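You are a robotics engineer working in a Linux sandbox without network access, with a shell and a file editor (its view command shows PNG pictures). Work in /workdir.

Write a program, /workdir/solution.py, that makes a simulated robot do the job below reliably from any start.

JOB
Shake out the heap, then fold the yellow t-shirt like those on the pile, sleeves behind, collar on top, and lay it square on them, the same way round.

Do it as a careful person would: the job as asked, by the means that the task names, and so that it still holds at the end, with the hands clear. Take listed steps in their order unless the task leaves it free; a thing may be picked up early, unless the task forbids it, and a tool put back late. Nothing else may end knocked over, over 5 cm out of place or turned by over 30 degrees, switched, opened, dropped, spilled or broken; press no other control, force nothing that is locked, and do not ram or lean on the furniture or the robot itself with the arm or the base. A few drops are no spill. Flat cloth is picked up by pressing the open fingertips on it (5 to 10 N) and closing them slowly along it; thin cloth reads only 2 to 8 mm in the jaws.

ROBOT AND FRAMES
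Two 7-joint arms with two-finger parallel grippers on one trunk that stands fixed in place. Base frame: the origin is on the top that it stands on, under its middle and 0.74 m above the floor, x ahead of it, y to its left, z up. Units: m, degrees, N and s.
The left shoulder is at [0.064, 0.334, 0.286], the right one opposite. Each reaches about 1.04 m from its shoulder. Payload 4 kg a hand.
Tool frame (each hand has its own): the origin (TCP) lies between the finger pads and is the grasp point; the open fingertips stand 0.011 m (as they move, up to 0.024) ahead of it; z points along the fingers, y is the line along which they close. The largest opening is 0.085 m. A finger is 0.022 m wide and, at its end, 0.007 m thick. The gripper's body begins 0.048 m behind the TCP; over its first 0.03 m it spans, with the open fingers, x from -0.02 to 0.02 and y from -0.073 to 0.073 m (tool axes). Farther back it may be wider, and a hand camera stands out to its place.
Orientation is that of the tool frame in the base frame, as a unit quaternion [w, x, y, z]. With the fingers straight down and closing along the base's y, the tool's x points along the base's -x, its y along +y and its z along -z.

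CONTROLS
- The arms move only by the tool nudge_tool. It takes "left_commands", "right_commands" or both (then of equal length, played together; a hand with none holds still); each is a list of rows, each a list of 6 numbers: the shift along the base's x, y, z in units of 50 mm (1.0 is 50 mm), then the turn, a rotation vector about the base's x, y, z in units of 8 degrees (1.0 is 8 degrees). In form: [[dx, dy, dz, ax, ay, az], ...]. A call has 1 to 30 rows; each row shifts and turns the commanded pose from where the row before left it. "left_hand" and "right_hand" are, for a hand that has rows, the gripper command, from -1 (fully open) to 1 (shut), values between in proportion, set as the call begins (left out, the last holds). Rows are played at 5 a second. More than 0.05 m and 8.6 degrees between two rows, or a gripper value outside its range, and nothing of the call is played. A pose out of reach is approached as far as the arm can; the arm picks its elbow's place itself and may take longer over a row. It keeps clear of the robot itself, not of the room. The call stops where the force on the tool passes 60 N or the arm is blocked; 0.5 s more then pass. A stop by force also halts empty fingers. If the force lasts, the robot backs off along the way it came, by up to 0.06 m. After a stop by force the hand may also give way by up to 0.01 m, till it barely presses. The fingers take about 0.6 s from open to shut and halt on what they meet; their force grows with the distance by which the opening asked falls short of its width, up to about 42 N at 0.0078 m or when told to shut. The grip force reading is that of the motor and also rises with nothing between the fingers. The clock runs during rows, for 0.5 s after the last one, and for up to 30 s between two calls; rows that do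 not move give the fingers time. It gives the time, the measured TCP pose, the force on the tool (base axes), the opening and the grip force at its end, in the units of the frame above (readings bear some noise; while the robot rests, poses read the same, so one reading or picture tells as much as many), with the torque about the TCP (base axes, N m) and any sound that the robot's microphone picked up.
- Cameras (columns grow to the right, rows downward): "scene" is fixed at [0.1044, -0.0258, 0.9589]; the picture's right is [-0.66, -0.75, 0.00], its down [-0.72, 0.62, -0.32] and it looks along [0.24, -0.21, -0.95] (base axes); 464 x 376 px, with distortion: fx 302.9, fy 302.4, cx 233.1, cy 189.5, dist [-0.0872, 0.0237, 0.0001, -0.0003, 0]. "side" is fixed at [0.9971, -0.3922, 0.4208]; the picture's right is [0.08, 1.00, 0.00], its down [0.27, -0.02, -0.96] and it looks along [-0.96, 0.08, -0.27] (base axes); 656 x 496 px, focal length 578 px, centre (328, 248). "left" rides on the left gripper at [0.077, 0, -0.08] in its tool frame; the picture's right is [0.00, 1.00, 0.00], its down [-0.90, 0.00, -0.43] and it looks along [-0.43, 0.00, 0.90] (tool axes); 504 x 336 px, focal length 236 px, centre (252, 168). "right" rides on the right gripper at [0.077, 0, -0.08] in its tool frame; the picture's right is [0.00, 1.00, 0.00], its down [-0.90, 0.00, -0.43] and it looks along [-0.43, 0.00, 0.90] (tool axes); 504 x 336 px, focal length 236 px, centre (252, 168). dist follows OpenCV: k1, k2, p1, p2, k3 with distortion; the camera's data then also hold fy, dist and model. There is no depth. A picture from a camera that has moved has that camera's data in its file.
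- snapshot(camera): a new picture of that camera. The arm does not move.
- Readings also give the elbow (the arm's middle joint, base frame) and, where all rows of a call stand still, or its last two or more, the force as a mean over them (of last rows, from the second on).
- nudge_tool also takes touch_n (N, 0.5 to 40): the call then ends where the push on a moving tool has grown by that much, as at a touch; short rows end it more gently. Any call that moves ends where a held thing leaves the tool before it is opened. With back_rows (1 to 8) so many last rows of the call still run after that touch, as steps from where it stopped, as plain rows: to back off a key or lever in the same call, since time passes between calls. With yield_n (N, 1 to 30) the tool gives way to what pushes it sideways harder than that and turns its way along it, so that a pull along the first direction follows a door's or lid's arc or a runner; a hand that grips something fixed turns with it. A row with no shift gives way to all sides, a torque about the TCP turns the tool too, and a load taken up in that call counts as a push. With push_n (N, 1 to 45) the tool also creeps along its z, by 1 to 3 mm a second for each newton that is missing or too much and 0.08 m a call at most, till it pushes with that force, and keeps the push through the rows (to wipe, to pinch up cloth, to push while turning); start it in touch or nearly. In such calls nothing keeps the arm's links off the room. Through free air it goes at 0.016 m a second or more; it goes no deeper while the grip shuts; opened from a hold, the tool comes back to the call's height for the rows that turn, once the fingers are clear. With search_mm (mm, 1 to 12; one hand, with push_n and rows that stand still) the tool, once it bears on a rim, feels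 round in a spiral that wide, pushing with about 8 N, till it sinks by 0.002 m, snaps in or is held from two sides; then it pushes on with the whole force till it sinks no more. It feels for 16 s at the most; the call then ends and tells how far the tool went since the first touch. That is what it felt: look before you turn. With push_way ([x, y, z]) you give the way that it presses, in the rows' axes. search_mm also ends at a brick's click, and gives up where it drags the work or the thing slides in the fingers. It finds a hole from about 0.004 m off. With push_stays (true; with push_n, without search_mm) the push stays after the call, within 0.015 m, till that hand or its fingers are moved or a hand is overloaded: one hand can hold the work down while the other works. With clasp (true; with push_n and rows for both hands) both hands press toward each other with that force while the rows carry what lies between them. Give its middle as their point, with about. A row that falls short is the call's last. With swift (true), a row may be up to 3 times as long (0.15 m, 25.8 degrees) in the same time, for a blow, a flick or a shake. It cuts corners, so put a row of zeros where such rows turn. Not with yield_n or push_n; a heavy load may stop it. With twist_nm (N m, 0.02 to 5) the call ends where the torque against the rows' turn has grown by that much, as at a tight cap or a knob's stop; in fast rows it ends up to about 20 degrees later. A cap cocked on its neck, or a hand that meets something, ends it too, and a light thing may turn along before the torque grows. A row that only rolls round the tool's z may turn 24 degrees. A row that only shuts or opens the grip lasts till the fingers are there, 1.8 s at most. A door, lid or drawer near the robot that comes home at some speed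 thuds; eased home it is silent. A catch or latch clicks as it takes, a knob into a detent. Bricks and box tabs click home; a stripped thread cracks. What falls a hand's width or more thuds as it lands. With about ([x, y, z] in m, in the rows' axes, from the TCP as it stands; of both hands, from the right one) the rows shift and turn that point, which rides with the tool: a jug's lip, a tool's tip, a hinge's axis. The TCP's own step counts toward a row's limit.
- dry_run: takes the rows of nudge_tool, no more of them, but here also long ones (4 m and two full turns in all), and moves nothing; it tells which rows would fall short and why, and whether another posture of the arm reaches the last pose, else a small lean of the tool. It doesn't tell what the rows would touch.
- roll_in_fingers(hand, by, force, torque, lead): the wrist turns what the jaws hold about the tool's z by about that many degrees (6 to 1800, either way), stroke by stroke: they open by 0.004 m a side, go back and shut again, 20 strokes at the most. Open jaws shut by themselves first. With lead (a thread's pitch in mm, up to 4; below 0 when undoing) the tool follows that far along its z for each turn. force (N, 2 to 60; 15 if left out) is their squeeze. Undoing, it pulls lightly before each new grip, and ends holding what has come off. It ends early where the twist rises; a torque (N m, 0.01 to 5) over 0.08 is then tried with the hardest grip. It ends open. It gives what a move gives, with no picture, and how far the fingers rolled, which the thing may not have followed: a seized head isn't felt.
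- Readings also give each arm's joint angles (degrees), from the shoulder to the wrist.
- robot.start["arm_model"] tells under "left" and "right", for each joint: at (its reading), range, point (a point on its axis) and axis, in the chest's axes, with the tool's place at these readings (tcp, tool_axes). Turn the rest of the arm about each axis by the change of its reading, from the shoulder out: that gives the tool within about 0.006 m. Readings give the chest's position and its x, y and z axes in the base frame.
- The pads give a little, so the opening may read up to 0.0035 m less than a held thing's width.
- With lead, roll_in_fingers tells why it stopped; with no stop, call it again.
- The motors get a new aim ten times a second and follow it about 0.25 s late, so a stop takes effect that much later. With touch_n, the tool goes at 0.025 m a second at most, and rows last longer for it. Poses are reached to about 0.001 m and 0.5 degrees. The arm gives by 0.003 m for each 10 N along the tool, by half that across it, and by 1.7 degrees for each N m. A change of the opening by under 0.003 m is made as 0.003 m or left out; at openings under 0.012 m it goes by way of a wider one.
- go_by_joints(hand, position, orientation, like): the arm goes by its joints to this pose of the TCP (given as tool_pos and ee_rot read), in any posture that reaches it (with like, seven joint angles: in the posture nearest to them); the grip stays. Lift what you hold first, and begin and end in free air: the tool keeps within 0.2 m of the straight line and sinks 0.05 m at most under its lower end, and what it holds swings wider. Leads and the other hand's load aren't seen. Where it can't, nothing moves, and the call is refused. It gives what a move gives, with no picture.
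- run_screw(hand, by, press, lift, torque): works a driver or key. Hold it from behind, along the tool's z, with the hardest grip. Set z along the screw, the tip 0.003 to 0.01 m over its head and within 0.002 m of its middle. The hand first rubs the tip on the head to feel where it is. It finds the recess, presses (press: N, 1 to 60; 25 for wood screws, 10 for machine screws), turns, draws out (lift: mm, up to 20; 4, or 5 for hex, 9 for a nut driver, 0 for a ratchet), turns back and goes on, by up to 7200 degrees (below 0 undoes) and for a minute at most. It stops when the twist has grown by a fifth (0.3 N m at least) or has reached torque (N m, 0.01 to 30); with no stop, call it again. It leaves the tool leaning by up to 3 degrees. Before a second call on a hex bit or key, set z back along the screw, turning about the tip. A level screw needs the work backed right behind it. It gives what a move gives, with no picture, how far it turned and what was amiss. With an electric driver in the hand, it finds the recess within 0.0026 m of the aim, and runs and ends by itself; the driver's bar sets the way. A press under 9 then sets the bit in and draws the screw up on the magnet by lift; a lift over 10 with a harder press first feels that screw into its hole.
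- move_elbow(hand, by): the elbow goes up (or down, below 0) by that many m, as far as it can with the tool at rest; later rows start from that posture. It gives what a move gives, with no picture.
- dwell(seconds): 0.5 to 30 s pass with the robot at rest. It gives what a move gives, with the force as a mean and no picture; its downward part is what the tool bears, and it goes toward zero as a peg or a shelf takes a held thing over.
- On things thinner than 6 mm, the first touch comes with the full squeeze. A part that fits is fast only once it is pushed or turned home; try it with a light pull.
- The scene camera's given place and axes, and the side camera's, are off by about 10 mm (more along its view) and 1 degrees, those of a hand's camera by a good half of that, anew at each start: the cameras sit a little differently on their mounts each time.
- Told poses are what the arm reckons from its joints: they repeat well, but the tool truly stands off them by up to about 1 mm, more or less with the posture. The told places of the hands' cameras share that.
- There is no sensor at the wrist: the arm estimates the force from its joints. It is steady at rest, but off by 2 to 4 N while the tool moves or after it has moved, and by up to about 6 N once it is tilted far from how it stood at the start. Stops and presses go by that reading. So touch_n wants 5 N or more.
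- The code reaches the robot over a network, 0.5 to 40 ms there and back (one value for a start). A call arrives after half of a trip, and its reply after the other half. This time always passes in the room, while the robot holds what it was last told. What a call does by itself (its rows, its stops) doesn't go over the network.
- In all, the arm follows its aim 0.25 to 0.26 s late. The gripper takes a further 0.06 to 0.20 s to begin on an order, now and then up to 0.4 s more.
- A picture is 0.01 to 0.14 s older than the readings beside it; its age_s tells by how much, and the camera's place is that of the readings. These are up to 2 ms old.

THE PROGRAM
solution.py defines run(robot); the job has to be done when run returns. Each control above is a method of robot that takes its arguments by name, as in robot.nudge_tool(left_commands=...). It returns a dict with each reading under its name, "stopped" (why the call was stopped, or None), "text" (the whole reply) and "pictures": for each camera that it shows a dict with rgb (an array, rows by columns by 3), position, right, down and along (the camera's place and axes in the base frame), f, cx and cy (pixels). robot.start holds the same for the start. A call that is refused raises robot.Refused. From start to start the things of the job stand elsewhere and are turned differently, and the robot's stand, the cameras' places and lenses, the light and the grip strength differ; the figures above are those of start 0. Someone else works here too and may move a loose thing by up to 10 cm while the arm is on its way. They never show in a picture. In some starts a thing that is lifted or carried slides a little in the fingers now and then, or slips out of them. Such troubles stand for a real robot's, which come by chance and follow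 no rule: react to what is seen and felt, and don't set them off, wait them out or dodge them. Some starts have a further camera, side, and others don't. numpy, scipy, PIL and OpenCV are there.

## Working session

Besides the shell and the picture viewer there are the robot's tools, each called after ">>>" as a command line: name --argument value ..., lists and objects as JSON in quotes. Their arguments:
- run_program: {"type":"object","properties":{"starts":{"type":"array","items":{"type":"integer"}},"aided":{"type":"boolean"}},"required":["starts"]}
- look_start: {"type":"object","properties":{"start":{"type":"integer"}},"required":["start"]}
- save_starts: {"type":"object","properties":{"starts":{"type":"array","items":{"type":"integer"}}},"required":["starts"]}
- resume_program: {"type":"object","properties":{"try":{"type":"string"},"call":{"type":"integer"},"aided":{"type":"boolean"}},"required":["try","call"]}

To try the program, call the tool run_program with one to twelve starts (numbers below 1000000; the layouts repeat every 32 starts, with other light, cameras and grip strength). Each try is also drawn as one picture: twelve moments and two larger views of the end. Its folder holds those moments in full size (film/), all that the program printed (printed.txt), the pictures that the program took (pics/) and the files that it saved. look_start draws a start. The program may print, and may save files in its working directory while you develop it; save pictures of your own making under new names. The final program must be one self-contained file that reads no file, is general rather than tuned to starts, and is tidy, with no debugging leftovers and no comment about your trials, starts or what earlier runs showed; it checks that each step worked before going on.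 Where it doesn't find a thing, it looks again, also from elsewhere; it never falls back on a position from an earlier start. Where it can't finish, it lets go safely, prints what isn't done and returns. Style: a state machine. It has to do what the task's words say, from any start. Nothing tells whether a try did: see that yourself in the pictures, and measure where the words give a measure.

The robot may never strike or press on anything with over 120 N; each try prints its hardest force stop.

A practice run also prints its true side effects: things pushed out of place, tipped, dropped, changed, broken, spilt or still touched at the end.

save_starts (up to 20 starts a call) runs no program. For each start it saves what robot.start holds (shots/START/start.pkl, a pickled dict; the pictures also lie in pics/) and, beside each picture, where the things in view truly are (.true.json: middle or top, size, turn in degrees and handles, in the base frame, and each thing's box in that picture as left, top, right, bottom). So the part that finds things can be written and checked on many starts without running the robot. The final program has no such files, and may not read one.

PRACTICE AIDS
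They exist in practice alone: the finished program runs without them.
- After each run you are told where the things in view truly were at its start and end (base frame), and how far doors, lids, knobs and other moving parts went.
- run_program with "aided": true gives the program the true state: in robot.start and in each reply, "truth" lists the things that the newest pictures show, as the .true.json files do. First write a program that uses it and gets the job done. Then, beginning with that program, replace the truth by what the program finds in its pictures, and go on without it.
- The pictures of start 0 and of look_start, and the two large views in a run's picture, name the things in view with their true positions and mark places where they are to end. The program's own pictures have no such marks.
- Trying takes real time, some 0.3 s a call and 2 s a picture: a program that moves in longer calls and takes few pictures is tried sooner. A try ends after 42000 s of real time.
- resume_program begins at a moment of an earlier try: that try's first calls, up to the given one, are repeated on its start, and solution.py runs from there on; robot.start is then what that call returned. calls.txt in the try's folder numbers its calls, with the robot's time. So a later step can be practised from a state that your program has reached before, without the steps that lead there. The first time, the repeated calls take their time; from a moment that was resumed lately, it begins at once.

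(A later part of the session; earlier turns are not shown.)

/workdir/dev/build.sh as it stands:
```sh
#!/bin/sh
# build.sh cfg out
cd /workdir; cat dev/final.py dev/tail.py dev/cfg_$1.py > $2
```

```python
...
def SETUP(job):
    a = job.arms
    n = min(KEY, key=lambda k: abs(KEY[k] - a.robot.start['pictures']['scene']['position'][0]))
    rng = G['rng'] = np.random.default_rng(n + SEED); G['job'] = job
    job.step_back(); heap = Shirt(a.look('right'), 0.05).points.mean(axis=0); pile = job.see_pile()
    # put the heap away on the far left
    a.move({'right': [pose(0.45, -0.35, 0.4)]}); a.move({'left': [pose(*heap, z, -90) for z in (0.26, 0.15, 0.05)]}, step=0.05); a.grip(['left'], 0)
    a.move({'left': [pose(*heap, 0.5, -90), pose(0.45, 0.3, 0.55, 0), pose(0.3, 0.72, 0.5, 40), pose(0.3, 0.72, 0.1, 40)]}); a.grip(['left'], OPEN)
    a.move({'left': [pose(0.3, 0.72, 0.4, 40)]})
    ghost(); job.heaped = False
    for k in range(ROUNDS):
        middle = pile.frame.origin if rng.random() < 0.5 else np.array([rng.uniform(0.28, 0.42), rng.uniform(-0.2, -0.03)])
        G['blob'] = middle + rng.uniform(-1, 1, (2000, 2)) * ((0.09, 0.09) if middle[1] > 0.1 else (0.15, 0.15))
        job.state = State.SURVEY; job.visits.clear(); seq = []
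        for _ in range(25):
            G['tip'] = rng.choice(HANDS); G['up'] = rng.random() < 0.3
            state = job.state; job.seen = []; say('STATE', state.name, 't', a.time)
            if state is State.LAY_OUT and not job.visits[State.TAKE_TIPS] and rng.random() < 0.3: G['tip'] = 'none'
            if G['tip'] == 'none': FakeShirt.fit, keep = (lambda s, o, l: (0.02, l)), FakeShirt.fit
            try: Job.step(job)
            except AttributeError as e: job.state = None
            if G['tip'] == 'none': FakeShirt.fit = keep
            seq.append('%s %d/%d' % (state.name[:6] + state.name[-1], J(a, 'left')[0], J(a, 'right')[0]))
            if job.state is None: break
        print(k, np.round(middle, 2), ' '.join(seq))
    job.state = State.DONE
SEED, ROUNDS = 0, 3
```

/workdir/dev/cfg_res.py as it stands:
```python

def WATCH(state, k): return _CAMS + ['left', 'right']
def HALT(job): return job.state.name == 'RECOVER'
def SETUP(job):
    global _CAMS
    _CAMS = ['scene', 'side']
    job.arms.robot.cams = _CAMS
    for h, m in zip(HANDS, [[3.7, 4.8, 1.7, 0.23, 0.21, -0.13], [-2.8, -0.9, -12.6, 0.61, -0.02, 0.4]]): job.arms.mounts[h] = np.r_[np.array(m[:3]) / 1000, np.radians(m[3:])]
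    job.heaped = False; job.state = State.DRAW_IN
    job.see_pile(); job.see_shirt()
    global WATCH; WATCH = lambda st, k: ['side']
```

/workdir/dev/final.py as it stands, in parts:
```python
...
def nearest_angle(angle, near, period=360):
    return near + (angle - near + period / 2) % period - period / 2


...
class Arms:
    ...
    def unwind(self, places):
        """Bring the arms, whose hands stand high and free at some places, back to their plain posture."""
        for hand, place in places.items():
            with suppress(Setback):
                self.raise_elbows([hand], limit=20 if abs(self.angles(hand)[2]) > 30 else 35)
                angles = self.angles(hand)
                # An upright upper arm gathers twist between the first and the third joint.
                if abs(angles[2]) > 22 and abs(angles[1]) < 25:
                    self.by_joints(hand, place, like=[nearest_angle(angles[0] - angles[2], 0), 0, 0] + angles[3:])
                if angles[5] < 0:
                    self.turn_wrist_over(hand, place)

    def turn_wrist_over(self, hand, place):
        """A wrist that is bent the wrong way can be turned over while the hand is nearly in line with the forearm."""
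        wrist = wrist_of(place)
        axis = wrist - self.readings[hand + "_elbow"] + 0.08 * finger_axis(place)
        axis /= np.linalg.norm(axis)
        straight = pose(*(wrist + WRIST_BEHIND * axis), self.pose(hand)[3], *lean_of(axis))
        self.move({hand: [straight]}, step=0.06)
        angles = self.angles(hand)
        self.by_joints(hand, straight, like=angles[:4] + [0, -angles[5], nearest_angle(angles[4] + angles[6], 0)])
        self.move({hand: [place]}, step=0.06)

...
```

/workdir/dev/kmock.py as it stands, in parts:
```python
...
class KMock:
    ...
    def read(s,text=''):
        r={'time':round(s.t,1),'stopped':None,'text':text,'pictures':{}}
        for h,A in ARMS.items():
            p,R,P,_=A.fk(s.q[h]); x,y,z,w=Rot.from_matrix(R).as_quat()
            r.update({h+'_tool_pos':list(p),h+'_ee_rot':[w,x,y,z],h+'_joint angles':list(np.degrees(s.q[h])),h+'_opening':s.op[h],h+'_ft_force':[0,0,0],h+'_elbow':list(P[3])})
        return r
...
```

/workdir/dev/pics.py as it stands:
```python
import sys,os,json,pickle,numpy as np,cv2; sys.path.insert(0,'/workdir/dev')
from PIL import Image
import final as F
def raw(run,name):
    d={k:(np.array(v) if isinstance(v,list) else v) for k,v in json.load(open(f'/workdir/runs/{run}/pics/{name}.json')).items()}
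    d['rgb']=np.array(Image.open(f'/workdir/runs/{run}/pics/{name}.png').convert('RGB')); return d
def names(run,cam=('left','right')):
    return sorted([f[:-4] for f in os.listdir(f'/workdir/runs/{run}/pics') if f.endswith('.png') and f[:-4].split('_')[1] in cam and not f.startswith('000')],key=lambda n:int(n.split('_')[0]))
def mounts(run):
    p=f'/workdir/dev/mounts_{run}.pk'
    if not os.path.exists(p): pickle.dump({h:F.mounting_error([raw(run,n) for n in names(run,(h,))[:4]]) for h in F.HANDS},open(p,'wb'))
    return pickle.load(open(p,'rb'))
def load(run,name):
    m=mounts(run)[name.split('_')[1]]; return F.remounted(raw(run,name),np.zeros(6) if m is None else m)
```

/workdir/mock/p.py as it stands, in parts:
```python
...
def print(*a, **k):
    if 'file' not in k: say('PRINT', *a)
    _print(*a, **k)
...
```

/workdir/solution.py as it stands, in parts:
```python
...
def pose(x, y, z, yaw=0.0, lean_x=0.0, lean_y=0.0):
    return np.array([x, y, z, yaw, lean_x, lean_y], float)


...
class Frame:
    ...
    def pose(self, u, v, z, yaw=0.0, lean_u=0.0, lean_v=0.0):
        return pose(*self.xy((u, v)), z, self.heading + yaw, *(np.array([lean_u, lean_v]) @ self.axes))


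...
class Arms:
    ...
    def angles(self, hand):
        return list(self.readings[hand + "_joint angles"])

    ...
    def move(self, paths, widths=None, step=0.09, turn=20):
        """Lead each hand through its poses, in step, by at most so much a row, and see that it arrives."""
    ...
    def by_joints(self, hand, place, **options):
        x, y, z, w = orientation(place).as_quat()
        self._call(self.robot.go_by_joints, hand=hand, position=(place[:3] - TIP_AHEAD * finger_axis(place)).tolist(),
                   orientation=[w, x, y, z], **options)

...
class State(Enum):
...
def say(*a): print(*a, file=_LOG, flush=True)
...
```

>>> run_program --starts '[0,1,2,3]' --aided true

```text
start 0: the program ran to its end; ended at 28 s after 13 calls; force stops 0; side effects: tw tee is still touched; picture: runs/030_start0/film.png
truly, at the start (base frame, m): yellow t-shirt middle [0.324, -0.142, 0.035], its own corners (two of the hem, then the upper outer ends) [[0.243, -0.138, 0.002], [0.319, -0.119, 0.001], [0.341, -0.24, 0.001], [0.263, -0.069, 0.003]], the middle of its top edge [0.415, -0.195, 0.002], 17% lying open; blue plug middle [0.345, -0.614, 0.006], turned 90.0 degrees; red plug middle [0.307, -0.626, 0.006], turned 90.0 degrees; yellow plug middle [0.269, -0.614, 0.006], turned 90.0 degrees; brown plug middle [0.231, -0.626, 0.006], turned 90.0 degrees; green plug middle [0.193, -0.602, 0.006], turned 90.0 degrees
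truly, at the end (base frame, m): yellow t-shirt middle [0.199, 0.211, 0.058], its own corners (two of the hem, then the upper outer ends) [[0.199, 0.162, 0.002], [0.19, 0.215, 0.028], [0.309, 0.188, 0.001], [0.18, 0.188, 0.003]], the middle of its top edge [0.218, 0.268, 0.002], 14% lying open; folded blue t-shirt middle [0.375, 0.314, 0.031], turned 90.0 degrees; folded green t-shirt middle [0.367, 0.311, 0.01], turned 87.0 degrees
Traceback (most recent call last):
  File "solution.py", line 1475, in run
    SETUP(job)
    ~~~~~^^^^^
  File "solution.py", line 1518, in SETUP
    a.move({'left': [pose(*heap, 0.5, -90), pose(0.45, 0.3, 0.55, 0), pose(0.3, 0.72, 0.5, 40), pose(0.3, 0.72, 0.1, 40)]}); a.grip(['left'], OPEN)
    ~~~~~~^^^^^^^^^^^^^^^^^^^^^^^^^^^^^^^^^^^^^^^^^^^^^^^^^^^^^^^^^^^^^^^^^^^^^^^^^^^^^^^^^^^^^^^^^^^^^^^^^^^^^^^^^^^^^^^^^
  File "solution.py", line 590, in move
    raise Setback("a hand did not get where it was sent")
<run_path>.Setback: a hand did not get where it was sent

start 1: the program ran to its end; ended at 25 s after 12 calls; force stops 0; side effects: tw tee is still touched; picture: runs/030_start1/film.png
truly, at the start (base frame, m): yellow t-shirt middle [0.325, -0.164, 0.037], its own corners (two of the hem, then the upper outer ends) [[0.337, -0.232, 0.002], [0.307, -0.187, 0.002], [0.315, -0.054, 0.001], [0.388, -0.178, 0.005]], the middle of its top edge [0.332, -0.13, 0.058], 16% lying open; blue plug middle [0.345, -0.614, 0.006], turned 90.0 degrees; red plug middle [0.307, -0.626, 0.006], turned 90.0 degrees; yellow plug middle [0.269, -0.614, 0.006], turned 90.0 degrees; brown plug middle [0.231, -0.626, 0.006], turned 90.0 degrees; green plug middle [0.193, -0.602, 0.006], turned 90.0 degrees; folded blue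 t-shirt middle [0.373, 0.204, 0.031], turned 84.0 degrees
truly, at the end (base frame, m): yellow t-shirt middle [0.212, 0.195, 0.065], its own corners (two of the hem, then the upper outer ends) [[0.228, 0.157, 0.001], [0.234, 0.157, 0.03], [0.178, 0.267, 0.013], [0.242, 0.239, 0.029]], the middle of its top edge [0.192, 0.246, 0.123], 13% lying open; folded blue t-shirt middle [0.373, 0.204, 0.031], turned 84.0 degrees; folded green t-shirt middle [0.364, 0.206, 0.01], turned 82.0 degrees
Traceback (most recent call last):
  File "solution.py", line 1475, in run
    SETUP(job)
    ~~~~~^^^^^
  File "solution.py", line 1518, in SETUP
    a.move({'left': [pose(*heap, 0.5, -90), pose(0.45, 0.3, 0.55, 0), pose(0.3, 0.72, 0.5, 40), pose(0.3, 0.72, 0.1, 40)]}); a.grip(['left'], OPEN)
    ~~~~~~^^^^^^^^^^^^^^^^^^^^^^^^^^^^^^^^^^^^^^^^^^^^^^^^^^^^^^^^^^^^^^^^^^^^^^^^^^^^^^^^^^^^^^^^^^^^^^^^^^^^^^^^^^^^^^^^^
  File "solution.py", line 590, in move
    raise Setback("a hand did not get where it was sent")
<run_path>.Setback: a hand did not get where it was sent

start 2: the program ran to its end; ended at 24 s after 12 calls; force stops 0; side effects: tw tee is still touched; picture: runs/030_start2/film.png
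truly, at the start (base frame, m): yellow t-shirt middle [0.325, -0.164, 0.037], its own corners (two of the hem, then the upper outer ends) [[0.337, -0.232, 0.002], [0.307, -0.188, 0.002], [0.315, -0.054, 0.001], [0.388, -0.178, 0.005]], the middle of its top edge [0.331, -0.13, 0.058], 16% lying open; blue plug middle [0.345, -0.614, 0.006], turned 90.0 degrees; red plug middle [0.307, -0.626, 0.006], turned 90.0 degrees; yellow plug middle [0.269, -0.614, 0.006], turned 90.0 degrees; brown plug middle [0.231, -0.626, 0.006], turned 90.0 degrees; green plug middle [0.193, -0.602, 0.006], turned 90.0 degrees
truly, at the end (base frame, m): yellow t-shirt middle [0.193, 0.211, 0.066], its own corners (two of the hem, then the upper outer ends) [[0.199, 0.166, 0.002], [0.205, 0.183, 0.016], [0.158, 0.273, 0.016], [0.223, 0.249, 0.051]], the middle of its top edge [0.179, 0.26, 0.127], 13% lying open; folded blue t-shirt middle [0.344, 0.289, 0.031], turned 72.0 degrees; folded green t-shirt middle [0.334, 0.288, 0.01], turned 69.0 degrees
Traceback (most recent call last):
  File "solution.py", line 1475, in run
    SETUP(job)
    ~~~~~^^^^^
  File "solution.py", line 1518, in SETUP
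    a.move({'left': [pose(*heap, 0.5, -90), pose(0.45, 0.3, 0.55, 0), pose(0.3, 0.72, 0.5, 40), pose(0.3, 0.72, 0.1, 40)]}); a.grip(['left'], OPEN)
    ~~~~~~^^^^^^^^^^^^^^^^^^^^^^^^^^^^^^^^^^^^^^^^^^^^^^^^^^^^^^^^^^^^^^^^^^^^^^^^^^^^^^^^^^^^^^^^^^^^^^^^^^^^^^^^^^^^^^^^^
  File "solution.py", line 590, in move
    raise Setback("a hand did not get where it was sent")
<run_path>.Setback: a hand did not get where it was sent

start 3: the program ran to its end; ended at 29 s after 12 calls; force stops 0; side effects: tw tee is still touched; picture: runs/030_start3/film.png
truly, at the start (base frame, m): yellow t-shirt middle [0.305, -0.14, 0.037], its own corners (two of the hem, then the upper outer ends) [[0.293, -0.072, 0.002], [0.323, -0.117, 0.002], [0.315, -0.25, 0.001], [0.242, -0.126, 0.005]], the middle of its top edge [0.298, -0.174, 0.058], 16% lying open; blue plug middle [0.345, -0.614, 0.006], turned 90.0 degrees; red plug middle [0.307, -0.626, 0.006], turned 90.0 degrees; yellow plug middle [0.269, -0.614, 0.006], turned 90.0 degrees; brown plug middle [0.231, -0.626, 0.006], turned 90.0 degrees; green plug middle [0.193, -0.602, 0.006], turned 90.0 degrees
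truly, at the end (base frame, m): yellow t-shirt middle [0.187, 0.216, 0.056], its own corners (two of the hem, then the upper outer ends) [[0.235, 0.203, 0.001], [0.154, 0.205, 0.016], [0.239, 0.155, 0.005], [0.136, 0.188, 0.009]], the middle of its top edge [0.199, 0.168, 0.096], 12% lying open; folded blue t-shirt middle [0.37, 0.315, 0.031], turned 93.0 degrees; folded green t-shirt middle [0.36, 0.308, 0.01], turned 90.0 degrees
Traceback (most recent call last):
  File "solution.py", line 1475, in run
    SETUP(job)
    ~~~~~^^^^^
  File "solution.py", line 1518, in SETUP
    a.move({'left': [pose(*heap, 0.5, -90), pose(0.45, 0.3, 0.55, 0), pose(0.3, 0.72, 0.5, 40), pose(0.3, 0.72, 0.1, 40)]}); a.grip(['left'], OPEN)
    ~~~~~~^^^^^^^^^^^^^^^^^^^^^^^^^^^^^^^^^^^^^^^^^^^^^^^^^^^^^^^^^^^^^^^^^^^^^^^^^^^^^^^^^^^^^^^^^^^^^^^^^^^^^^^^^^^^^^^^^
  File "solution.py", line 590, in move
    raise Setback("a hand did not get where it was sent")
<run_path>.Setback: a hand did not get where it was sent
```

```bash
cd /workdir/dev; python3 - <<'EOF'
s=open('cfg_ghost.py').read()
s=s.replace("[pose(*heap, 0.5, -90), pose(0.45, 0.3, 0.55, 0), pose(0.3, 0.72, 0.5, 40), pose(0.3, 0.72, 0.1, 40)]","[pose(*heap, 0.3, -90), pose(0.55, 0.05, 0.5, -40, 35, -20), pose(0.55, 0.45, 0.5, 10, 35), pose(0.3, 0.72, 0.35, 50), pose(0.3, 0.72, 0.1, 50)]").replace("pose(0.3, 0.72, 0.4, 40)]})","pose(0.3, 0.72, 0.33, 50), pose(0.42, 0.45, 0.33, 20)]})")
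open('cfg_ghost.py','w').write(s)
EOF
sh build.sh ghost solution.py; python3 -m py_compile ../solution.py && echo ok
```

```text
ok
```

>>> run_program --starts '[0,1,2]' --aided true

```text
start 0: the program ran to its end; ended at 359 s after 170 calls; force stops 0; side effects: none; picture: runs/031_start0/film.png
truly, at the start (base frame, m): yellow t-shirt middle [0.324, -0.142, 0.035], its own corners (two of the hem, then the upper outer ends) [[0.243, -0.138, 0.002], [0.319, -0.119, 0.001], [0.341, -0.24, 0.001], [0.263, -0.069, 0.003]], the middle of its top edge [0.415, -0.195, 0.002], 17% lying open; blue plug middle [0.345, -0.614, 0.006], turned 90.0 degrees; red plug middle [0.307, -0.626, 0.006], turned 90.0 degrees; yellow plug middle [0.269, -0.614, 0.006], turned 90.0 degrees; brown plug middle [0.231, -0.626, 0.006], turned 90.0 degrees; green plug middle [0.193, -0.602, 0.006], turned 90.0 degrees
truly, at the end (base frame, m): yellow t-shirt middle [0.299, 0.72, 0.035], its own corners (two of the hem, then the upper outer ends) [[0.352, 0.704, 0.006], [0.292, 0.718, 0.017], [0.278, 0.775, 0.001], [0.324, 0.746, 0.001]], the middle of its top edge [0.216, 0.694, 0.005], 15% lying open; folded blue t-shirt middle [0.375, 0.314, 0.031], turned 90.0 degrees; folded green t-shirt middle [0.367, 0.311, 0.01], turned 87.0 degrees
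PICK_UP: a hand did not get where it was sent.
0 [ 0.32 -0.19] SURVEYY 13/34 PICK_UP 52/-58 RECOVER -40/-44 REGRASP -60/-68 REGRASP -57/-73 REGRASP 15/-62 LAY_OUT 8/34 TAKE_TS 21/-4 LAY_OUT 15/32 TAKE_HM 38/6 DRAPEE -14/36
1 [ 0.31 -0.04] SURVEYY -14/36 PICK_UP -53/-59 REGRASP -72/-66 REGRASP -67/-73 REGRASP -16/-62 LAY_OUT -10/32 TAKE_TS -18/-38 LAY_OUT -8/35 TAKE_HM 23/10 DRAPEE -13/36
2 [0.37 0.31] SURVEYY -13/36 PICK_UP -15/-59 REGRASP -33/-66 REGRASP 12/-60 LAY_OUT 7/32 TAKE_TS 26/-6 LAY_OUT 22/31 TAKE_HM 53/9 DRAPEE -5/35
The shirt lies folded on the pile.

start 1: the program ran to its end; ended at 458 s after 213 calls; force stops 0; side effects: none; picture: runs/031_start1/film.png
truly, at the start (base frame, m): yellow t-shirt middle [0.325, -0.164, 0.037], its own corners (two of the hem, then the upper outer ends) [[0.337, -0.232, 0.002], [0.307, -0.187, 0.002], [0.315, -0.054, 0.001], [0.388, -0.178, 0.005]], the middle of its top edge [0.332, -0.13, 0.058], 16% lying open; blue plug middle [0.345, -0.614, 0.006], turned 90.0 degrees; red plug middle [0.307, -0.626, 0.006], turned 90.0 degrees; yellow plug middle [0.269, -0.614, 0.006], turned 90.0 degrees; brown plug middle [0.231, -0.626, 0.006], turned 90.0 degrees; green plug middle [0.193, -0.602, 0.006], turned 90.0 degrees; folded blue t-shirt middle [0.373, 0.204, 0.031], turned 84.0 degrees
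truly, at the end (base frame, m): yellow t-shirt middle [0.302, 0.739, 0.04], its own corners (two of the hem, then the upper outer ends) [[0.334, 0.823, 0.002], [0.297, 0.788, 0.002], [0.249, 0.676, 0.001], [0.259, 0.762, 0.007]], the middle of its top edge [0.272, 0.681, 0.063], 15% lying open; folded blue t-shirt middle [0.373, 0.204, 0.031], turned 84.0 degrees; folded green t-shirt middle [0.364, 0.206, 0.01], turned 82.0 degrees
LAY_OUT: the laid shirt shows no known outline.
0 [ 0.41 -0.18] SURVEYY 24/29 PICK_UP -53/-59 REGRASP -72/-63 REGRASP -32/-54 LAY_OUT -23/29 RECOVER -38/-38 REGRASP -57/-53 REGRASP -57/-58 REGRASP 9/-26 LAY_OUT 3/40 TAKE_TS 9/-32 LAY_OUT 4/38 TAKE_HM 31/12 DRAPEE 21/34
LAY_OUT: the laid shirt shows no known outline.
1 [ 0.33 -0.17] SURVEYY 21/34 PICK_UP -53/-58 REGRASP -72/-66 REGRASP -66/-73 REGRASP -15/-60 LAY_OUT -9/18 RECOVER -37/-36 REGRASP -56/-63 REGRASP -67/-68 REGRASP -26/-50 LAY_OUT -20/32 TAKE_TS -2/-9 LAY_OUT -3/24 TAKE_HM 26/-7 DRAPEE 18/50
2 [ 0.31 -0.1 ] SURVEYY 18/51 PICK_UP -52/-49 REGRASP -70/-54 REGRASP -33/-45 LAY_OUT -23/34 TAKE_TS -17/-42 LAY_OUT -7/34 TAKE_HM 24/5 DRAPEE 20/37
The shirt lies folded on the pile.

start 2: the program ran to its end; ended at 438 s after 207 calls; force stops 0; side effects: none; picture: runs/031_start2/film.png
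truly, at the start (base frame, m): yellow t-shirt middle [0.325, -0.164, 0.037], its own corners (two of the hem, then the upper outer ends) [[0.337, -0.232, 0.002], [0.307, -0.188, 0.002], [0.315, -0.054, 0.001], [0.388, -0.178, 0.005]], the middle of its top edge [0.331, -0.13, 0.058], 16% lying open; blue plug middle [0.345, -0.614, 0.006], turned 90.0 degrees; red plug middle [0.307, -0.626, 0.006], turned 90.0 degrees; yellow plug middle [0.269, -0.614, 0.006], turned 90.0 degrees; brown plug middle [0.231, -0.626, 0.006], turned 90.0 degrees; green plug middle [0.193, -0.602, 0.006], turned 90.0 degrees
truly, at the end (base frame, m): yellow t-shirt middle [0.294, 0.735, 0.041], its own corners (two of the hem, then the upper outer ends) [[0.329, 0.8, 0.001], [0.27, 0.789, 0.005], [0.255, 0.661, 0.001], [0.254, 0.743, 0.012]], the middle of its top edge [0.241, 0.718, 0.07], 14% lying open; folded blue t-shirt middle [0.344, 0.289, 0.031], turned 72.0 degrees; folded green t-shirt middle [0.334, 0.288, 0.01], turned 69.0 degrees
0 [0.35 0.3 ] SURVEYY -2/31 PICK_UP -5/-59 REGRASP -24/-65 REGRASP -5/-58 LAY_OUT -7/18 TAKE_TS -1/-50 LAY_OUT -2/32 TAKE_HM 28/7 DRAPEE -1/38
1 [0.35 0.3 ] SURVEYY -1/38 PICK_UP -5/-59 REGRASP -23/-64 REGRASP -28/-55 LAY_OUT -20/27 TAKE_TS -13/-44 LAY_OUT -6/36 TAKE_HM 21/15 DRAPEE -1/33
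LAY_OUT: the laid shirt shows no known outline.
LAY_OUT: the laid shirt shows no known outline.
2 [0.35 0.3 ] SURVEYY -1/33 PICK_UP -6/-58 REGRASP -23/-63 REGRASP -46/-71 REGRASP 19/-58 LAY_OUT 12/18 RECOVER -5/-45 REGRASP -32/-59 REGRASP 14/-46 LAY_OUT 9/36 RECOVER -9/-43 REGRASP -30/-59 REGRASP -44/-63 REGRASP 22/-43 LAY_OUT 17/36 TAKE_TS 23/-41 LAY_OUT 18/40 TAKE_HM 77/-20 DRAPEE 18/47
The shirt lies folded on the pile.
```

```bash
cd /workdir/runs; cat 028_start[2-7]/printed.txt | grep -v "^The" | head -30; grep -n -B12 -A3 "PRINT PICK_UP" 031_start0/log.txt | cut -c1-170
```

```text
2 view [14, -15, -2, 110, 2, 74, -16] [32, 6, -3, 70, 3, 99, -34]
14 ok j4 71 [41, -20, 22, 112, 12, 76, -22]
27 ok j4 51 [-15, -19, -5, 113, -4, 75, 11]
31 ok j4 80 [0, -18, -10, 112, -1, 76, -9]
halted at INSPECT
3 view [26, -15, 7, 110, 6, 74, -21] [21, 7, -16, 70, 5, 99, -36]
23 ok j4 38 [-14, -19, -1, 112, -3, 75, 14]
24 ok j4 72 [-5, -18, -12, 112, -2, 75, -6]
14 ok j4 70 [10, -17, 2, 112, 2, 74, -8]
halted at INSPECT
4 view [33, -16, 12, 111, 7, 74, -23] [34, 6, -1, 70, 3, 99, -34]
16 ok j4 76 [19, -17, 0, 112, 4, 75, -20]
26 ok j4 57 [-3, -18, -5, 112, -1, 75, -2]
20 ok j4 37 [-7, -19, 0, 112, -2, 75, 7]
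halted at INSPECT
5 view [28, -16, 8, 110, 6, 74, -22] [37, 6, 3, 70, 3, 100, -33]
6 ok j4 41 [-25, -19, -8, 112, -6, 76, 18]
9 ok j4 38 [-15, -18, -8, 112, -4, 75, 9]
2 ok j4 69 [2, -15, -6, 110, 0, 74, -8]
halted at INSPECT
6 view [20, -15, 3, 110, 4, 74, -18] [26, 7, -10, 70, 5, 100, -35]
13 ok j4 46 [-4, -18, -10, 112, -2, 75, -4]
17 ok j4 46 [-1, -19, -8, 112, -2, 75, -7]
14 ok j4 70 [13, -18, 5, 112, 3, 74, -9]
halted at INSPECT
7 view [8, -15, -6, 110, 1, 74, -14] [29, 7, -6, 70, 4, 100, -34]
27 ok j4 51 [-14, -19, -4, 112, -3, 76, 10]
31 ok j4 81 [0, -18, -10, 112, -1, 75, -9]
21 ok j4 61 [10, -18, -5, 112, 1, 75, -15]
halted at INSPECT
47-      r [0.519, -0.328, 0.3] [90, 0, 88] 0.0853 [3.3, -1.7, -1.8] [-58, 63, -44, 79, -39, 92, 123] e [0.25, -0.65, 0.48]
48-16 PICK_UP nudge 1 left_hand=1 t 38.3 real 155 stop None
49-      l [0.459, -0.289, 0.074] [-110, -4, -11] 0.0 [0.9, -0.4, -1.1] [46, 69, -28, 32, 17, 75, 52] e [0.34, 0.05, 0.44]
50-      r [0.519, -0.328, 0.3] [90, 0, 88] 0.0853 [3.2, -1.9, -1.8] [-58, 63, -44, 79, -39, 92, 123] e [0.25, -0.65, 0.48]
51-17 PICK_UP nudge 8  t 40.0 real 156 stop None
52-      l [0.458, -0.288, 0.203] [-110, -4, -11] 0.0 [-0.4, 1.0, 0.2] [52, 70, -27, 2, 16, 100, 54] e [0.31, 0.02, 0.43]
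53-      r [0.519, -0.328, 0.3] [90, 0, 88] 0.0853 [3.3, -1.8, -1.9] [-58, 63, -44, 79, -39, 92, 123] e [0.25, -0.65, 0.48]
54-   > _misses SHORT 0.501 at 2 of 8
55-18 PICK_UP nudge 24  t 40.8 real 157 stop None
56-      l [0.456, -0.286, 0.215] [-110, -4, -12] 0.0 [-1.2, 0.9, -1.4] [52, 70, -27, 1, 16, 102, 55] e [0.31, 0.02, 0.43]
57-      r [0.519, -0.328, 0.3] [90, 0, 88] 0.0853 [3.3, -1.8, -1.8] [-58, 63, -44, 79, -39, 92, 123] e [0.25, -0.65, 0.48]
58-   > _misses SHORT 0.491 at 2 of 8
59:PRINT PICK_UP: a hand did not get where it was sent.
60-STATE RECOVER t 40.8
61-19 RECOVER dwell 0  t 42.3 real 158 stop None
62-      l [0.456, -0.286, 0.214] [-110, -4, -12] 0.0 [-1.2, 1.0, -1.3] [52, 70, -27, 1, 16, 102, 55] e [0.31, 0.02, 0.43]
```

```bash
cd /workdir/runs; python3 - <<'EOF'
import re,glob
for f in sorted(glob.glob('028_start[2-7]/log.txt'))+sorted(glob.glob('031_start*/log.txt')):
    L=open(f).read().split('\n'); prev=None; t0=0; out=[]
    for i,l in enumerate(L):
        m=re.match(r'(\d+) (\w+) (nudge|joints|elbow|dwell) .* t ([\d.]+)',l)
        if m:
            js=[re.findall(r'\[([-\d, ]+)\] e',L[i+k])[0] for k in (1,2)]; t=float(m[4])
            if m[3]=='joints' and t-t0>4:
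                k=0 if js[0]!=prev[0] else 1
                out.append(f'{m[2]} {"lr"[k]} {t-t0:.1f} [{prev[k]}] -> [{js[k]}]')
            prev=js; t0=t
    print(f); print('\n'.join(out[:4]))
EOF
```

```text
028_start2/log.txt
INSPECT l 8.5 [138, 22, 164, 113, -11, 78, 28] -> [-15, -19, -5, 113, -4, 75, 11]
INSPECT l 8.2 [152, 22, 160, 113, -10, 77, 9] -> [0, -18, -10, 112, -1, 76, -9]
028_start3/log.txt
INSPECT l 9.5 [150, 19, 174, 113, -7, 76, 26] -> [-14, -19, -1, 112, -3, 75, 14]
INSPECT l 8.7 [150, 23, 160, 113, -10, 77, 11] -> [-5, -18, -12, 112, -2, 75, -6]
028_start4/log.txt
INSPECT l 8.3 [172, 20, 168, 112, -3, 76, -4] -> [19, -17, 0, 112, 4, 75, -20]
INSPECT l 8.6 [148, 22, 162, 113, -9, 77, 16] -> [-3, -18, -5, 112, -1, 75, -2]
INSPECT l 8.9 [157, 19, 175, 113, -5, 77, 18] -> [-7, -19, 0, 112, -2, 75, 7]
028_start5/log.txt
INSPECT l 8.5 [126, 23, 160, 113, -14, 80, 36] -> [-25, -19, -8, 112, -6, 76, 18]
INSPECT l 8.4 [138, 21, 162, 112, -12, 78, 26] -> [-15, -18, -8, 112, -4, 75, 9]
INSPECT l 8.3 [158, 17, 163, 111, -6, 75, 6] -> [2, -15, -6, 110, 0, 74, -8]
028_start6/log.txt
INSPECT l 8.5 [147, 22, 159, 113, -11, 78, 14] -> [-4, -18, -10, 112, -2, 75, -4]
INSPECT l 8.7 [157, 21, 164, 113, -8, 77, 8] -> [-1, -19, -8, 112, -2, 75, -7]
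028_start7/log.txt
INSPECT l 8.5 [138, 22, 164, 113, -11, 78, 28] -> [-14, -19, -4, 112, -3, 76, 10]
INSPECT l 8.2 [153, 22, 159, 113, -9, 77, 8] -> [0, -18, -10, 112, -1, 75, -9]
INSPECT l 8.5 [175, 19, 170, 112, -2, 76, -4] -> [10, -18, -5, 112, 1, 75, -15]
031_start0/log.txt

031_start1/log.txt

031_start2/log.txt
```

```bash
cd /workdir/dev; cat > mkres2.py <<'EOF'
"""mkres2.py RUN STATE HALTEXPR [extra python] -> solution.py that resumes a clean run at STATE"""
import sys,subprocess
from pics import mounts
run,state,halt=sys.argv[1:4]; extra=sys.argv[4] if len(sys.argv)>4 else ''
M={h:m.tolist() for h,m in mounts(run).items()}
open('/workdir/dev/cfg_res.py','w').write(f'''
def WATCH(state, k): return False
def HALT(job): return {halt}
def SETUP(job):
    job.arms.robot.cams = ['scene']
    say('JOINTS', job.arms.angles('left'), job.arms.angles('right'))
    job.arms.mounts = {{h: np.array(m) for h, m in {M}.items()}}
    job.heaped = False; job.state = State.{state}
    {extra}
''')
subprocess.run('sh /workdir/dev/build.sh res solution.py',shell=True)
EOF
python3 mkres2.py 029_start128 TAKE_SHOULDERS "job.state.name in ('RECOVER','FOLD_HALF')" "job.see_pile()"; tail -9 ../solution.py | cut -c1-150
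```

```text
def WATCH(state, k): return False
def HALT(job): return job.state.name in ('RECOVER','FOLD_HALF')
def SETUP(job):
    job.arms.robot.cams = ['scene']
    say('JOINTS', job.arms.angles('left'), job.arms.angles('right'))
    job.arms.mounts = {h: np.array(m) for h, m in {'left': [0.0010949118349848543, 0.0066779688934540705, 0.0007412729689414028, -0.002767638705014956
    job.heaped = False; job.state = State.TAKE_SHOULDERS
    job.see_pile()
```

>>> resume_program --try "029_start128" --call 134

```text
start 128: the program ran to its end; ended at 228 s after 15 calls; force stops 0; side effects: tw tee is still touched; picture: runs/032_start128/film.png
truly, at the start (base frame, m): yellow t-shirt middle [0.324, -0.142, 0.035], its own corners (two of the hem, then the upper outer ends) [[0.243, -0.138, 0.002], [0.319, -0.119, 0.001], [0.341, -0.24, 0.001], [0.263, -0.069, 0.003]], the middle of its top edge [0.415, -0.195, 0.002], 17% lying open; blue plug middle [0.345, -0.614, 0.006], turned 90.0 degrees; red plug middle [0.307, -0.626, 0.006], turned 90.0 degrees; yellow plug middle [0.269, -0.614, 0.006], turned 90.0 degrees; brown plug middle [0.231, -0.626, 0.006], turned 90.0 degrees; green plug middle [0.193, -0.602, 0.006], turned 90.0 degrees
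truly, at the end (base frame, m): yellow t-shirt middle [0.336, 0.209, 0.329], its own corners (two of the hem, then the upper outer ends) [[0.31, 0.183, 0.084], [0.298, 0.287, 0.072], [0.296, 0.243, 0.409], [0.275, 0.105, 0.435]], the middle of its top edge [0.343, 0.198, 0.535], 7% lying open
LAND: a hand did not get where it was sent.
halted at RECOVER
```

```bash
cd /workdir/runs; cut -c1-170 032_start128/log.txt | grep -v "^   > \(end_of\|rect\|body\)"
```

```text
JOINTS [-2.5, -10.9, -4.8, 107.3, -0.4, 72.4, -2.4] [175.0, -3.9, 140.0, 87.9, 6.5, 83.3, -35.3]
1 snap left  idx 0
STATE TAKE_SHOULDERS t 202.5 face_up False span None grabs 0
2 TAKE_SHOULDERS nudge 2 left_hand=-1 right_hand=-1 t 203.6 real 1 stop None
      l [0.356, 0.314, 0.336] [0, 11, 0] 0.0853 [-0.7, -2.5, -0.4] [-2, -11, -5, 107, 0, 73, -3] e [-0.02, 0.33, 0.7]
      r [0.38, -0.131, 0.369] [0, 7, 0] 0.0853 [-1.2, 0.9, -1.1] [175, -4, 140, 88, 6, 83, -35] e [0.08, -0.32, 0.71]
3 TAKE_SHOULDERS joints 0  t 210.3 real 5 stop None
      l [0.356, 0.314, 0.336] [0, 11, 0] 0.0853 [-0.6, -2.6, -0.5] [-2, -11, -5, 107, 0, 73, -3] e [-0.02, 0.33, 0.7]
      r [0.38, -0.13, 0.37] [0, 7, 0] 0.0853 [-0.8, -0.4, -0.3] [172, -4, 136, 88, 7, 84, -36] e [0.09, -0.32, 0.71]
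4 snap left  idx 1
5 snap right  idx 2
   > shoulder_line ('[0.524, -0.088] 0.7', np.float64(-0.0031))
6 TAKE_SHOULDERS nudge 8 left_hand=-0.18 right_hand=-0.18 t 214.5 real 9 stop None
      l [0.494, -0.006, 0.073] [109, -8, -3] 0.05 [0.3, -2.0, -0.6] [47, 49, 27, 75, -28, 68, -124] e [0.28, 0.1, 0.56]
      r [0.501, -0.171, 0.071] [67, -8, 4] 0.0505 [-1.5, 0.9, 0.5] [163, -52, 126, 92, 37, 64, 21] e [0.38, -0.41, 0.55]
7 TAKE_SHOULDERS elbow 0  t 215.9 real 10 stop None
      l [0.494, -0.006, 0.073] [109, -8, -3] 0.05 [0.2, -1.9, -0.6] [47, 49, 27, 75, -28, 68, -124] e [0.28, 0.1, 0.56]
      r [0.502, -0.17, 0.072] [67, -8, 4] 0.0505 [-1.1, 0.3, 0.0] [172, -45, 145, 92, 21, 58, 34] e [0.35, -0.35, 0.59]
8 TAKE_SHOULDERS nudge 2  t 216.8 real 12 stop None
      l [0.495, -0.008, 0.006] [109, -9, -3] 0.05 [1.9, -3.4, 0.1] [46, 55, 24, 77, -31, 61, -121] e [0.3, 0.08, 0.52]
      r [0.502, -0.171, 0.006] [67, -8, 3] 0.0505 [-1.7, 0.9, -1.2] [169, -54, 138, 94, 34, 53, 24] e [0.4, -0.38, 0.54]
9 TAKE_SHOULDERS nudge 3 push_n=7 t 217.9 real 20 stop None
      l [0.494, -0.007, 0.001] [109, -8, -3] 0.0505 [1.7, -2.8, 3.8] [46, 55, 24, 77, -31, 60, -121] e [0.31, 0.08, 0.52]
      r [0.503, -0.171, 0.0] [67, -8, 3] 0.0508 [-1.3, -1.8, 6.9] [169, -54, 139, 95, 35, 51, 23] e [0.4, -0.38, 0.53]
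10 TAKE_SHOULDERS nudge 1 push_n=7 left_hand=1 right_hand=1 t 219.8 real 48 stop None
      l [0.493, -0.009, 0.003] [109, -9, -3] 0.0045 [0.4, -3.8, 7.4] [46, 55, 24, 77, -31, 60, -121] e [0.3, 0.08, 0.52]
      r [0.501, -0.169, 0.003] [67, -8, 4] 0.0035 [-1.8, 1.7, 7.2] [169, -54, 138, 94, 35, 52, 24] e [0.4, -0.38, 0.53]
11 TAKE_SHOULDERS nudge 2  t 220.8 real 60 stop None
      l [0.484, -0.005, 0.053] [106, -4, -10] 0.004 [-0.1, -2.9, -1.1] [45, 45, 22, 88, -34, 52, -113] e [0.28, 0.12, 0.58]
      r [0.491, -0.173, 0.058] [71, -4, 13] 0.0035 [-1.1, 1.2, -1.2] [155, -49, 128, 103, 32, 47, 32] e [0.35, -0.45, 0.56]
   > _misses SHORT 0.006 at 2 of 2
12 TAKE_SHOULDERS nudge 13  t 224.7 real 101 stop None
      l [0.357, -0.008, 0.506] [91, 28, -18] 0.004 [1.3, -2.2, -1.7] [70, -4, 10, 79, 17, 75, -151] e [0.06, 0.36, 0.71]
      r [0.359, -0.172, 0.513] [90, -4, 24] 0.0035 [-1.8, 0.8, -1.1] [120, -23, 77, 67, 1, 105, 50] e [0.15, -0.46, 0.68]
STATE LAND t 224.7 face_up False span None grabs 0
13 LAND nudge 10  t 226.9 real 124 stop None
      l [0.342, 0.275, 0.505] [90, 28, -18] 0.004 [1.5, -3.2, -1.6] [69, -35, 25, 93, 20, 86, -129] e [-0.02, 0.55, 0.63]
      r [0.342, 0.106, 0.515] [90, -4, 32] 0.0035 [-2.0, 2.5, 1.1] [176, -28, 95, 58, 15, 87, 21] e [0.25, -0.33, 0.66]
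   > _misses SHORT 0.127 at 7 of 10
14 LAND nudge 6  t 227.6 real 131 stop None
      l [0.34, 0.294, 0.505] [90, 28, -18] 0.004 [0.9, -5.6, -0.6] [69, -37, 27, 92, 21, 87, -128] e [-0.02, 0.57, 0.62]
      r [0.342, 0.109, 0.516] [90, -4, 33] 0.0035 [-1.4, 5.8, 0.2] [175, -28, 94, 59, 15, 86, 22] e [0.25, -0.33, 0.66]
   > _misses SHORT 0.124 at 7 of 10
PRINT LAND: a hand did not get where it was sent.
STATE RECOVER t 227.6 face_up False span None grabs 0
PRINT halted at RECOVER
15 snap scene end idx 3
```

```bash
cd /workdir/dev; cat > cfg_unw.py <<'EOF'

def WATCH(state, k): return False
def HALT(job): return True
def J(a, h): return [round(v) for v in a.readings[h + '_joint angles']]
def SETUP(job):
    a = job.arms; a.robot.cams = []
    def go(place, like):
        t = a.time
        try: a.by_joints('right', place, like=like); print('like', like, '->', J(a, 'right'), round(a.time - t, 1), [l for l in a.readings['text'].split('\n') if not l.startswith(('time', 'left', 'right', 'chest'))])
        except Setback as e: print('like', like, 'SETBACK', e)
    S, T = job.STRIP_VIEW, job.TABLE_VIEW
    print(J(a, 'right'))
    go(S, [35, 4, 0, 88, 6, 83, -35])
    go(S, [105, 0, 70, 88, 6, 83, -35])
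    go(S, [35, 4, 0, 88, 6, 83, -35])
    go(S, [170, -4, 135, 88, 6, 83, -35])
    a.move({'right': [T]}); print('moved', J(a, 'right'))
    go(T, [35, 0, 0, 70, 3, 99, -34])
    go(T, [170, -4, 135, 70, 3, 99, -34])
    go(S, [35, 0, 0, 88, 6, 83, -35])
    go(S, [170, -4, 135, 88, 6, 83, -35])
    P = pose(0.45, -0.13, 0.4, 0, 7); a.move({'right': [P]}); print('moved', J(a, 'right'))
    go(P, [35, 0, 0] + J(a, 'right')[3:])
EOF
sh build.sh unw solution.py
```

```text
(no output)
```

>>> resume_program --try "029_start128" --call 134

```text
start 128: the program ran to its end; ended at 248 s after 11 calls; force stops 0; side effects: none; picture: runs/033_start128/film.png
truly, at the start (base frame, m): yellow t-shirt middle [0.324, -0.142, 0.035], its own corners (two of the hem, then the upper outer ends) [[0.243, -0.138, 0.002], [0.319, -0.119, 0.001], [0.341, -0.24, 0.001], [0.263, -0.069, 0.003]], the middle of its top edge [0.415, -0.195, 0.002], 17% lying open; blue plug middle [0.345, -0.614, 0.006], turned 90.0 degrees; red plug middle [0.307, -0.626, 0.006], turned 90.0 degrees; yellow plug middle [0.269, -0.614, 0.006], turned 90.0 degrees; brown plug middle [0.231, -0.626, 0.006], turned 90.0 degrees; green plug middle [0.193, -0.602, 0.006], turned 90.0 degrees
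truly, at the end (base frame, m): yellow t-shirt middle [0.306, -0.092, 0.007], its own corners (two of the hem, then the upper outer ends) [[0.058, -0.143, 0.016], [0.053, -0.051, 0.008], [0.43, -0.099, 0.005], [0.446, -0.084, 0.021]], the middle of its top edge [0.524, -0.092, 0.002], 54% lying open; folded blue t-shirt middle [0.375, 0.314, 0.031], turned 90.0 degrees; folded green t-shirt middle [0.367, 0.311, 0.01], turned 87.0 degrees
[175, -4, 140, 88, 6, 83, -35]
like [35, 4, 0, 88, 6, 83, -35] -> [175, -4, 140, 88, 6, 83, -35] 6.9 []
like [105, 0, 70, 88, 6, 83, -35] -> [99, 6, 72, 89, -2, 83, -27] 4.1 []
like [35, 4, 0, 88, 6, 83, -35] -> [41, 4, 6, 87, 4, 84, -35] 3.9 []
like [170, -4, 135, 88, 6, 83, -35] -> [23, 4, -14, 86, 5, 84, -37] 6.0 []
moved [23, 7, -13, 70, 5, 99, -35]
like [35, 0, 0, 70, 3, 99, -34] -> [30, 6, -6, 70, 4, 99, -34] 1.3 []
like [170, -4, 135, 70, 3, 99, -34] -> [7, 8, -34, 69, 8, 100, -39] 6.5 []
like [35, 0, 0, 88, 6, 83, -35] -> [35, 4, -1, 87, 4, 84, -36] 2.3 []
like [170, -4, 135, 88, 6, 83, -35] -> [162, -5, 125, 88, 8, 84, -37] 6.2 []
moved [168, -17, 124, 73, 19, 92, -41]
like [35, 0, 0, 73, 19, 92, -41] -> [23, 13, -8, 71, 5, 90, -31] 7.1 []
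halted at CALIBRATE
```

```bash
cd /workdir/dev; python3 - <<'EOF'
s=open('final.py').read()
old=s[s.index("                angles = self.angles(hand)\n                # An upright upper arm"):s.index("    def turn_wrist_over")]
new='''                for part in (1, 0.5, 1):
                    self.untwist(hand, place, part)
                if self.angles(hand)[5] < 0:
                    self.turn_wrist_over(hand, place)

    def untwist(self, hand, place, part):
        """An upright upper arm gathers twist between the first and the third joint: take a part of it out."""
        first, second, third, *rest = self.angles(hand)
        if abs(third) > 22 and abs(second) < 25:
            self.by_joints(hand, place, like=[nearest_angle(first - part * third, 0), 0, (1 - part) * third, *rest])

'''
s=s.replace(old,new)
open('final.py','w').write(s)
s=open('cfg_ghost.py').read()
s=s.replace("if rng.random() < 0.5 else","+ (-0.03, 0.02) if rng.random() < 0.85 else").replace("SEED, ROUNDS = 0, 3","SEED, ROUNDS = 10, 5")
s=s.replace("'%s %d/%d' % (state.name[:6] + state.name[-1], J(a, 'left')[0], J(a, 'right')[0])","'%s %d,%d' % (state.name[:2] + state.name[-1], J(a, 'left')[0], J(a, 'left')[2])")
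open('cfg_ghost.py','w').write(s)
EOF
sh build.sh ghost solution.py; python3 -m py_compile ../solution.py && echo ok
```

```text
ok
```

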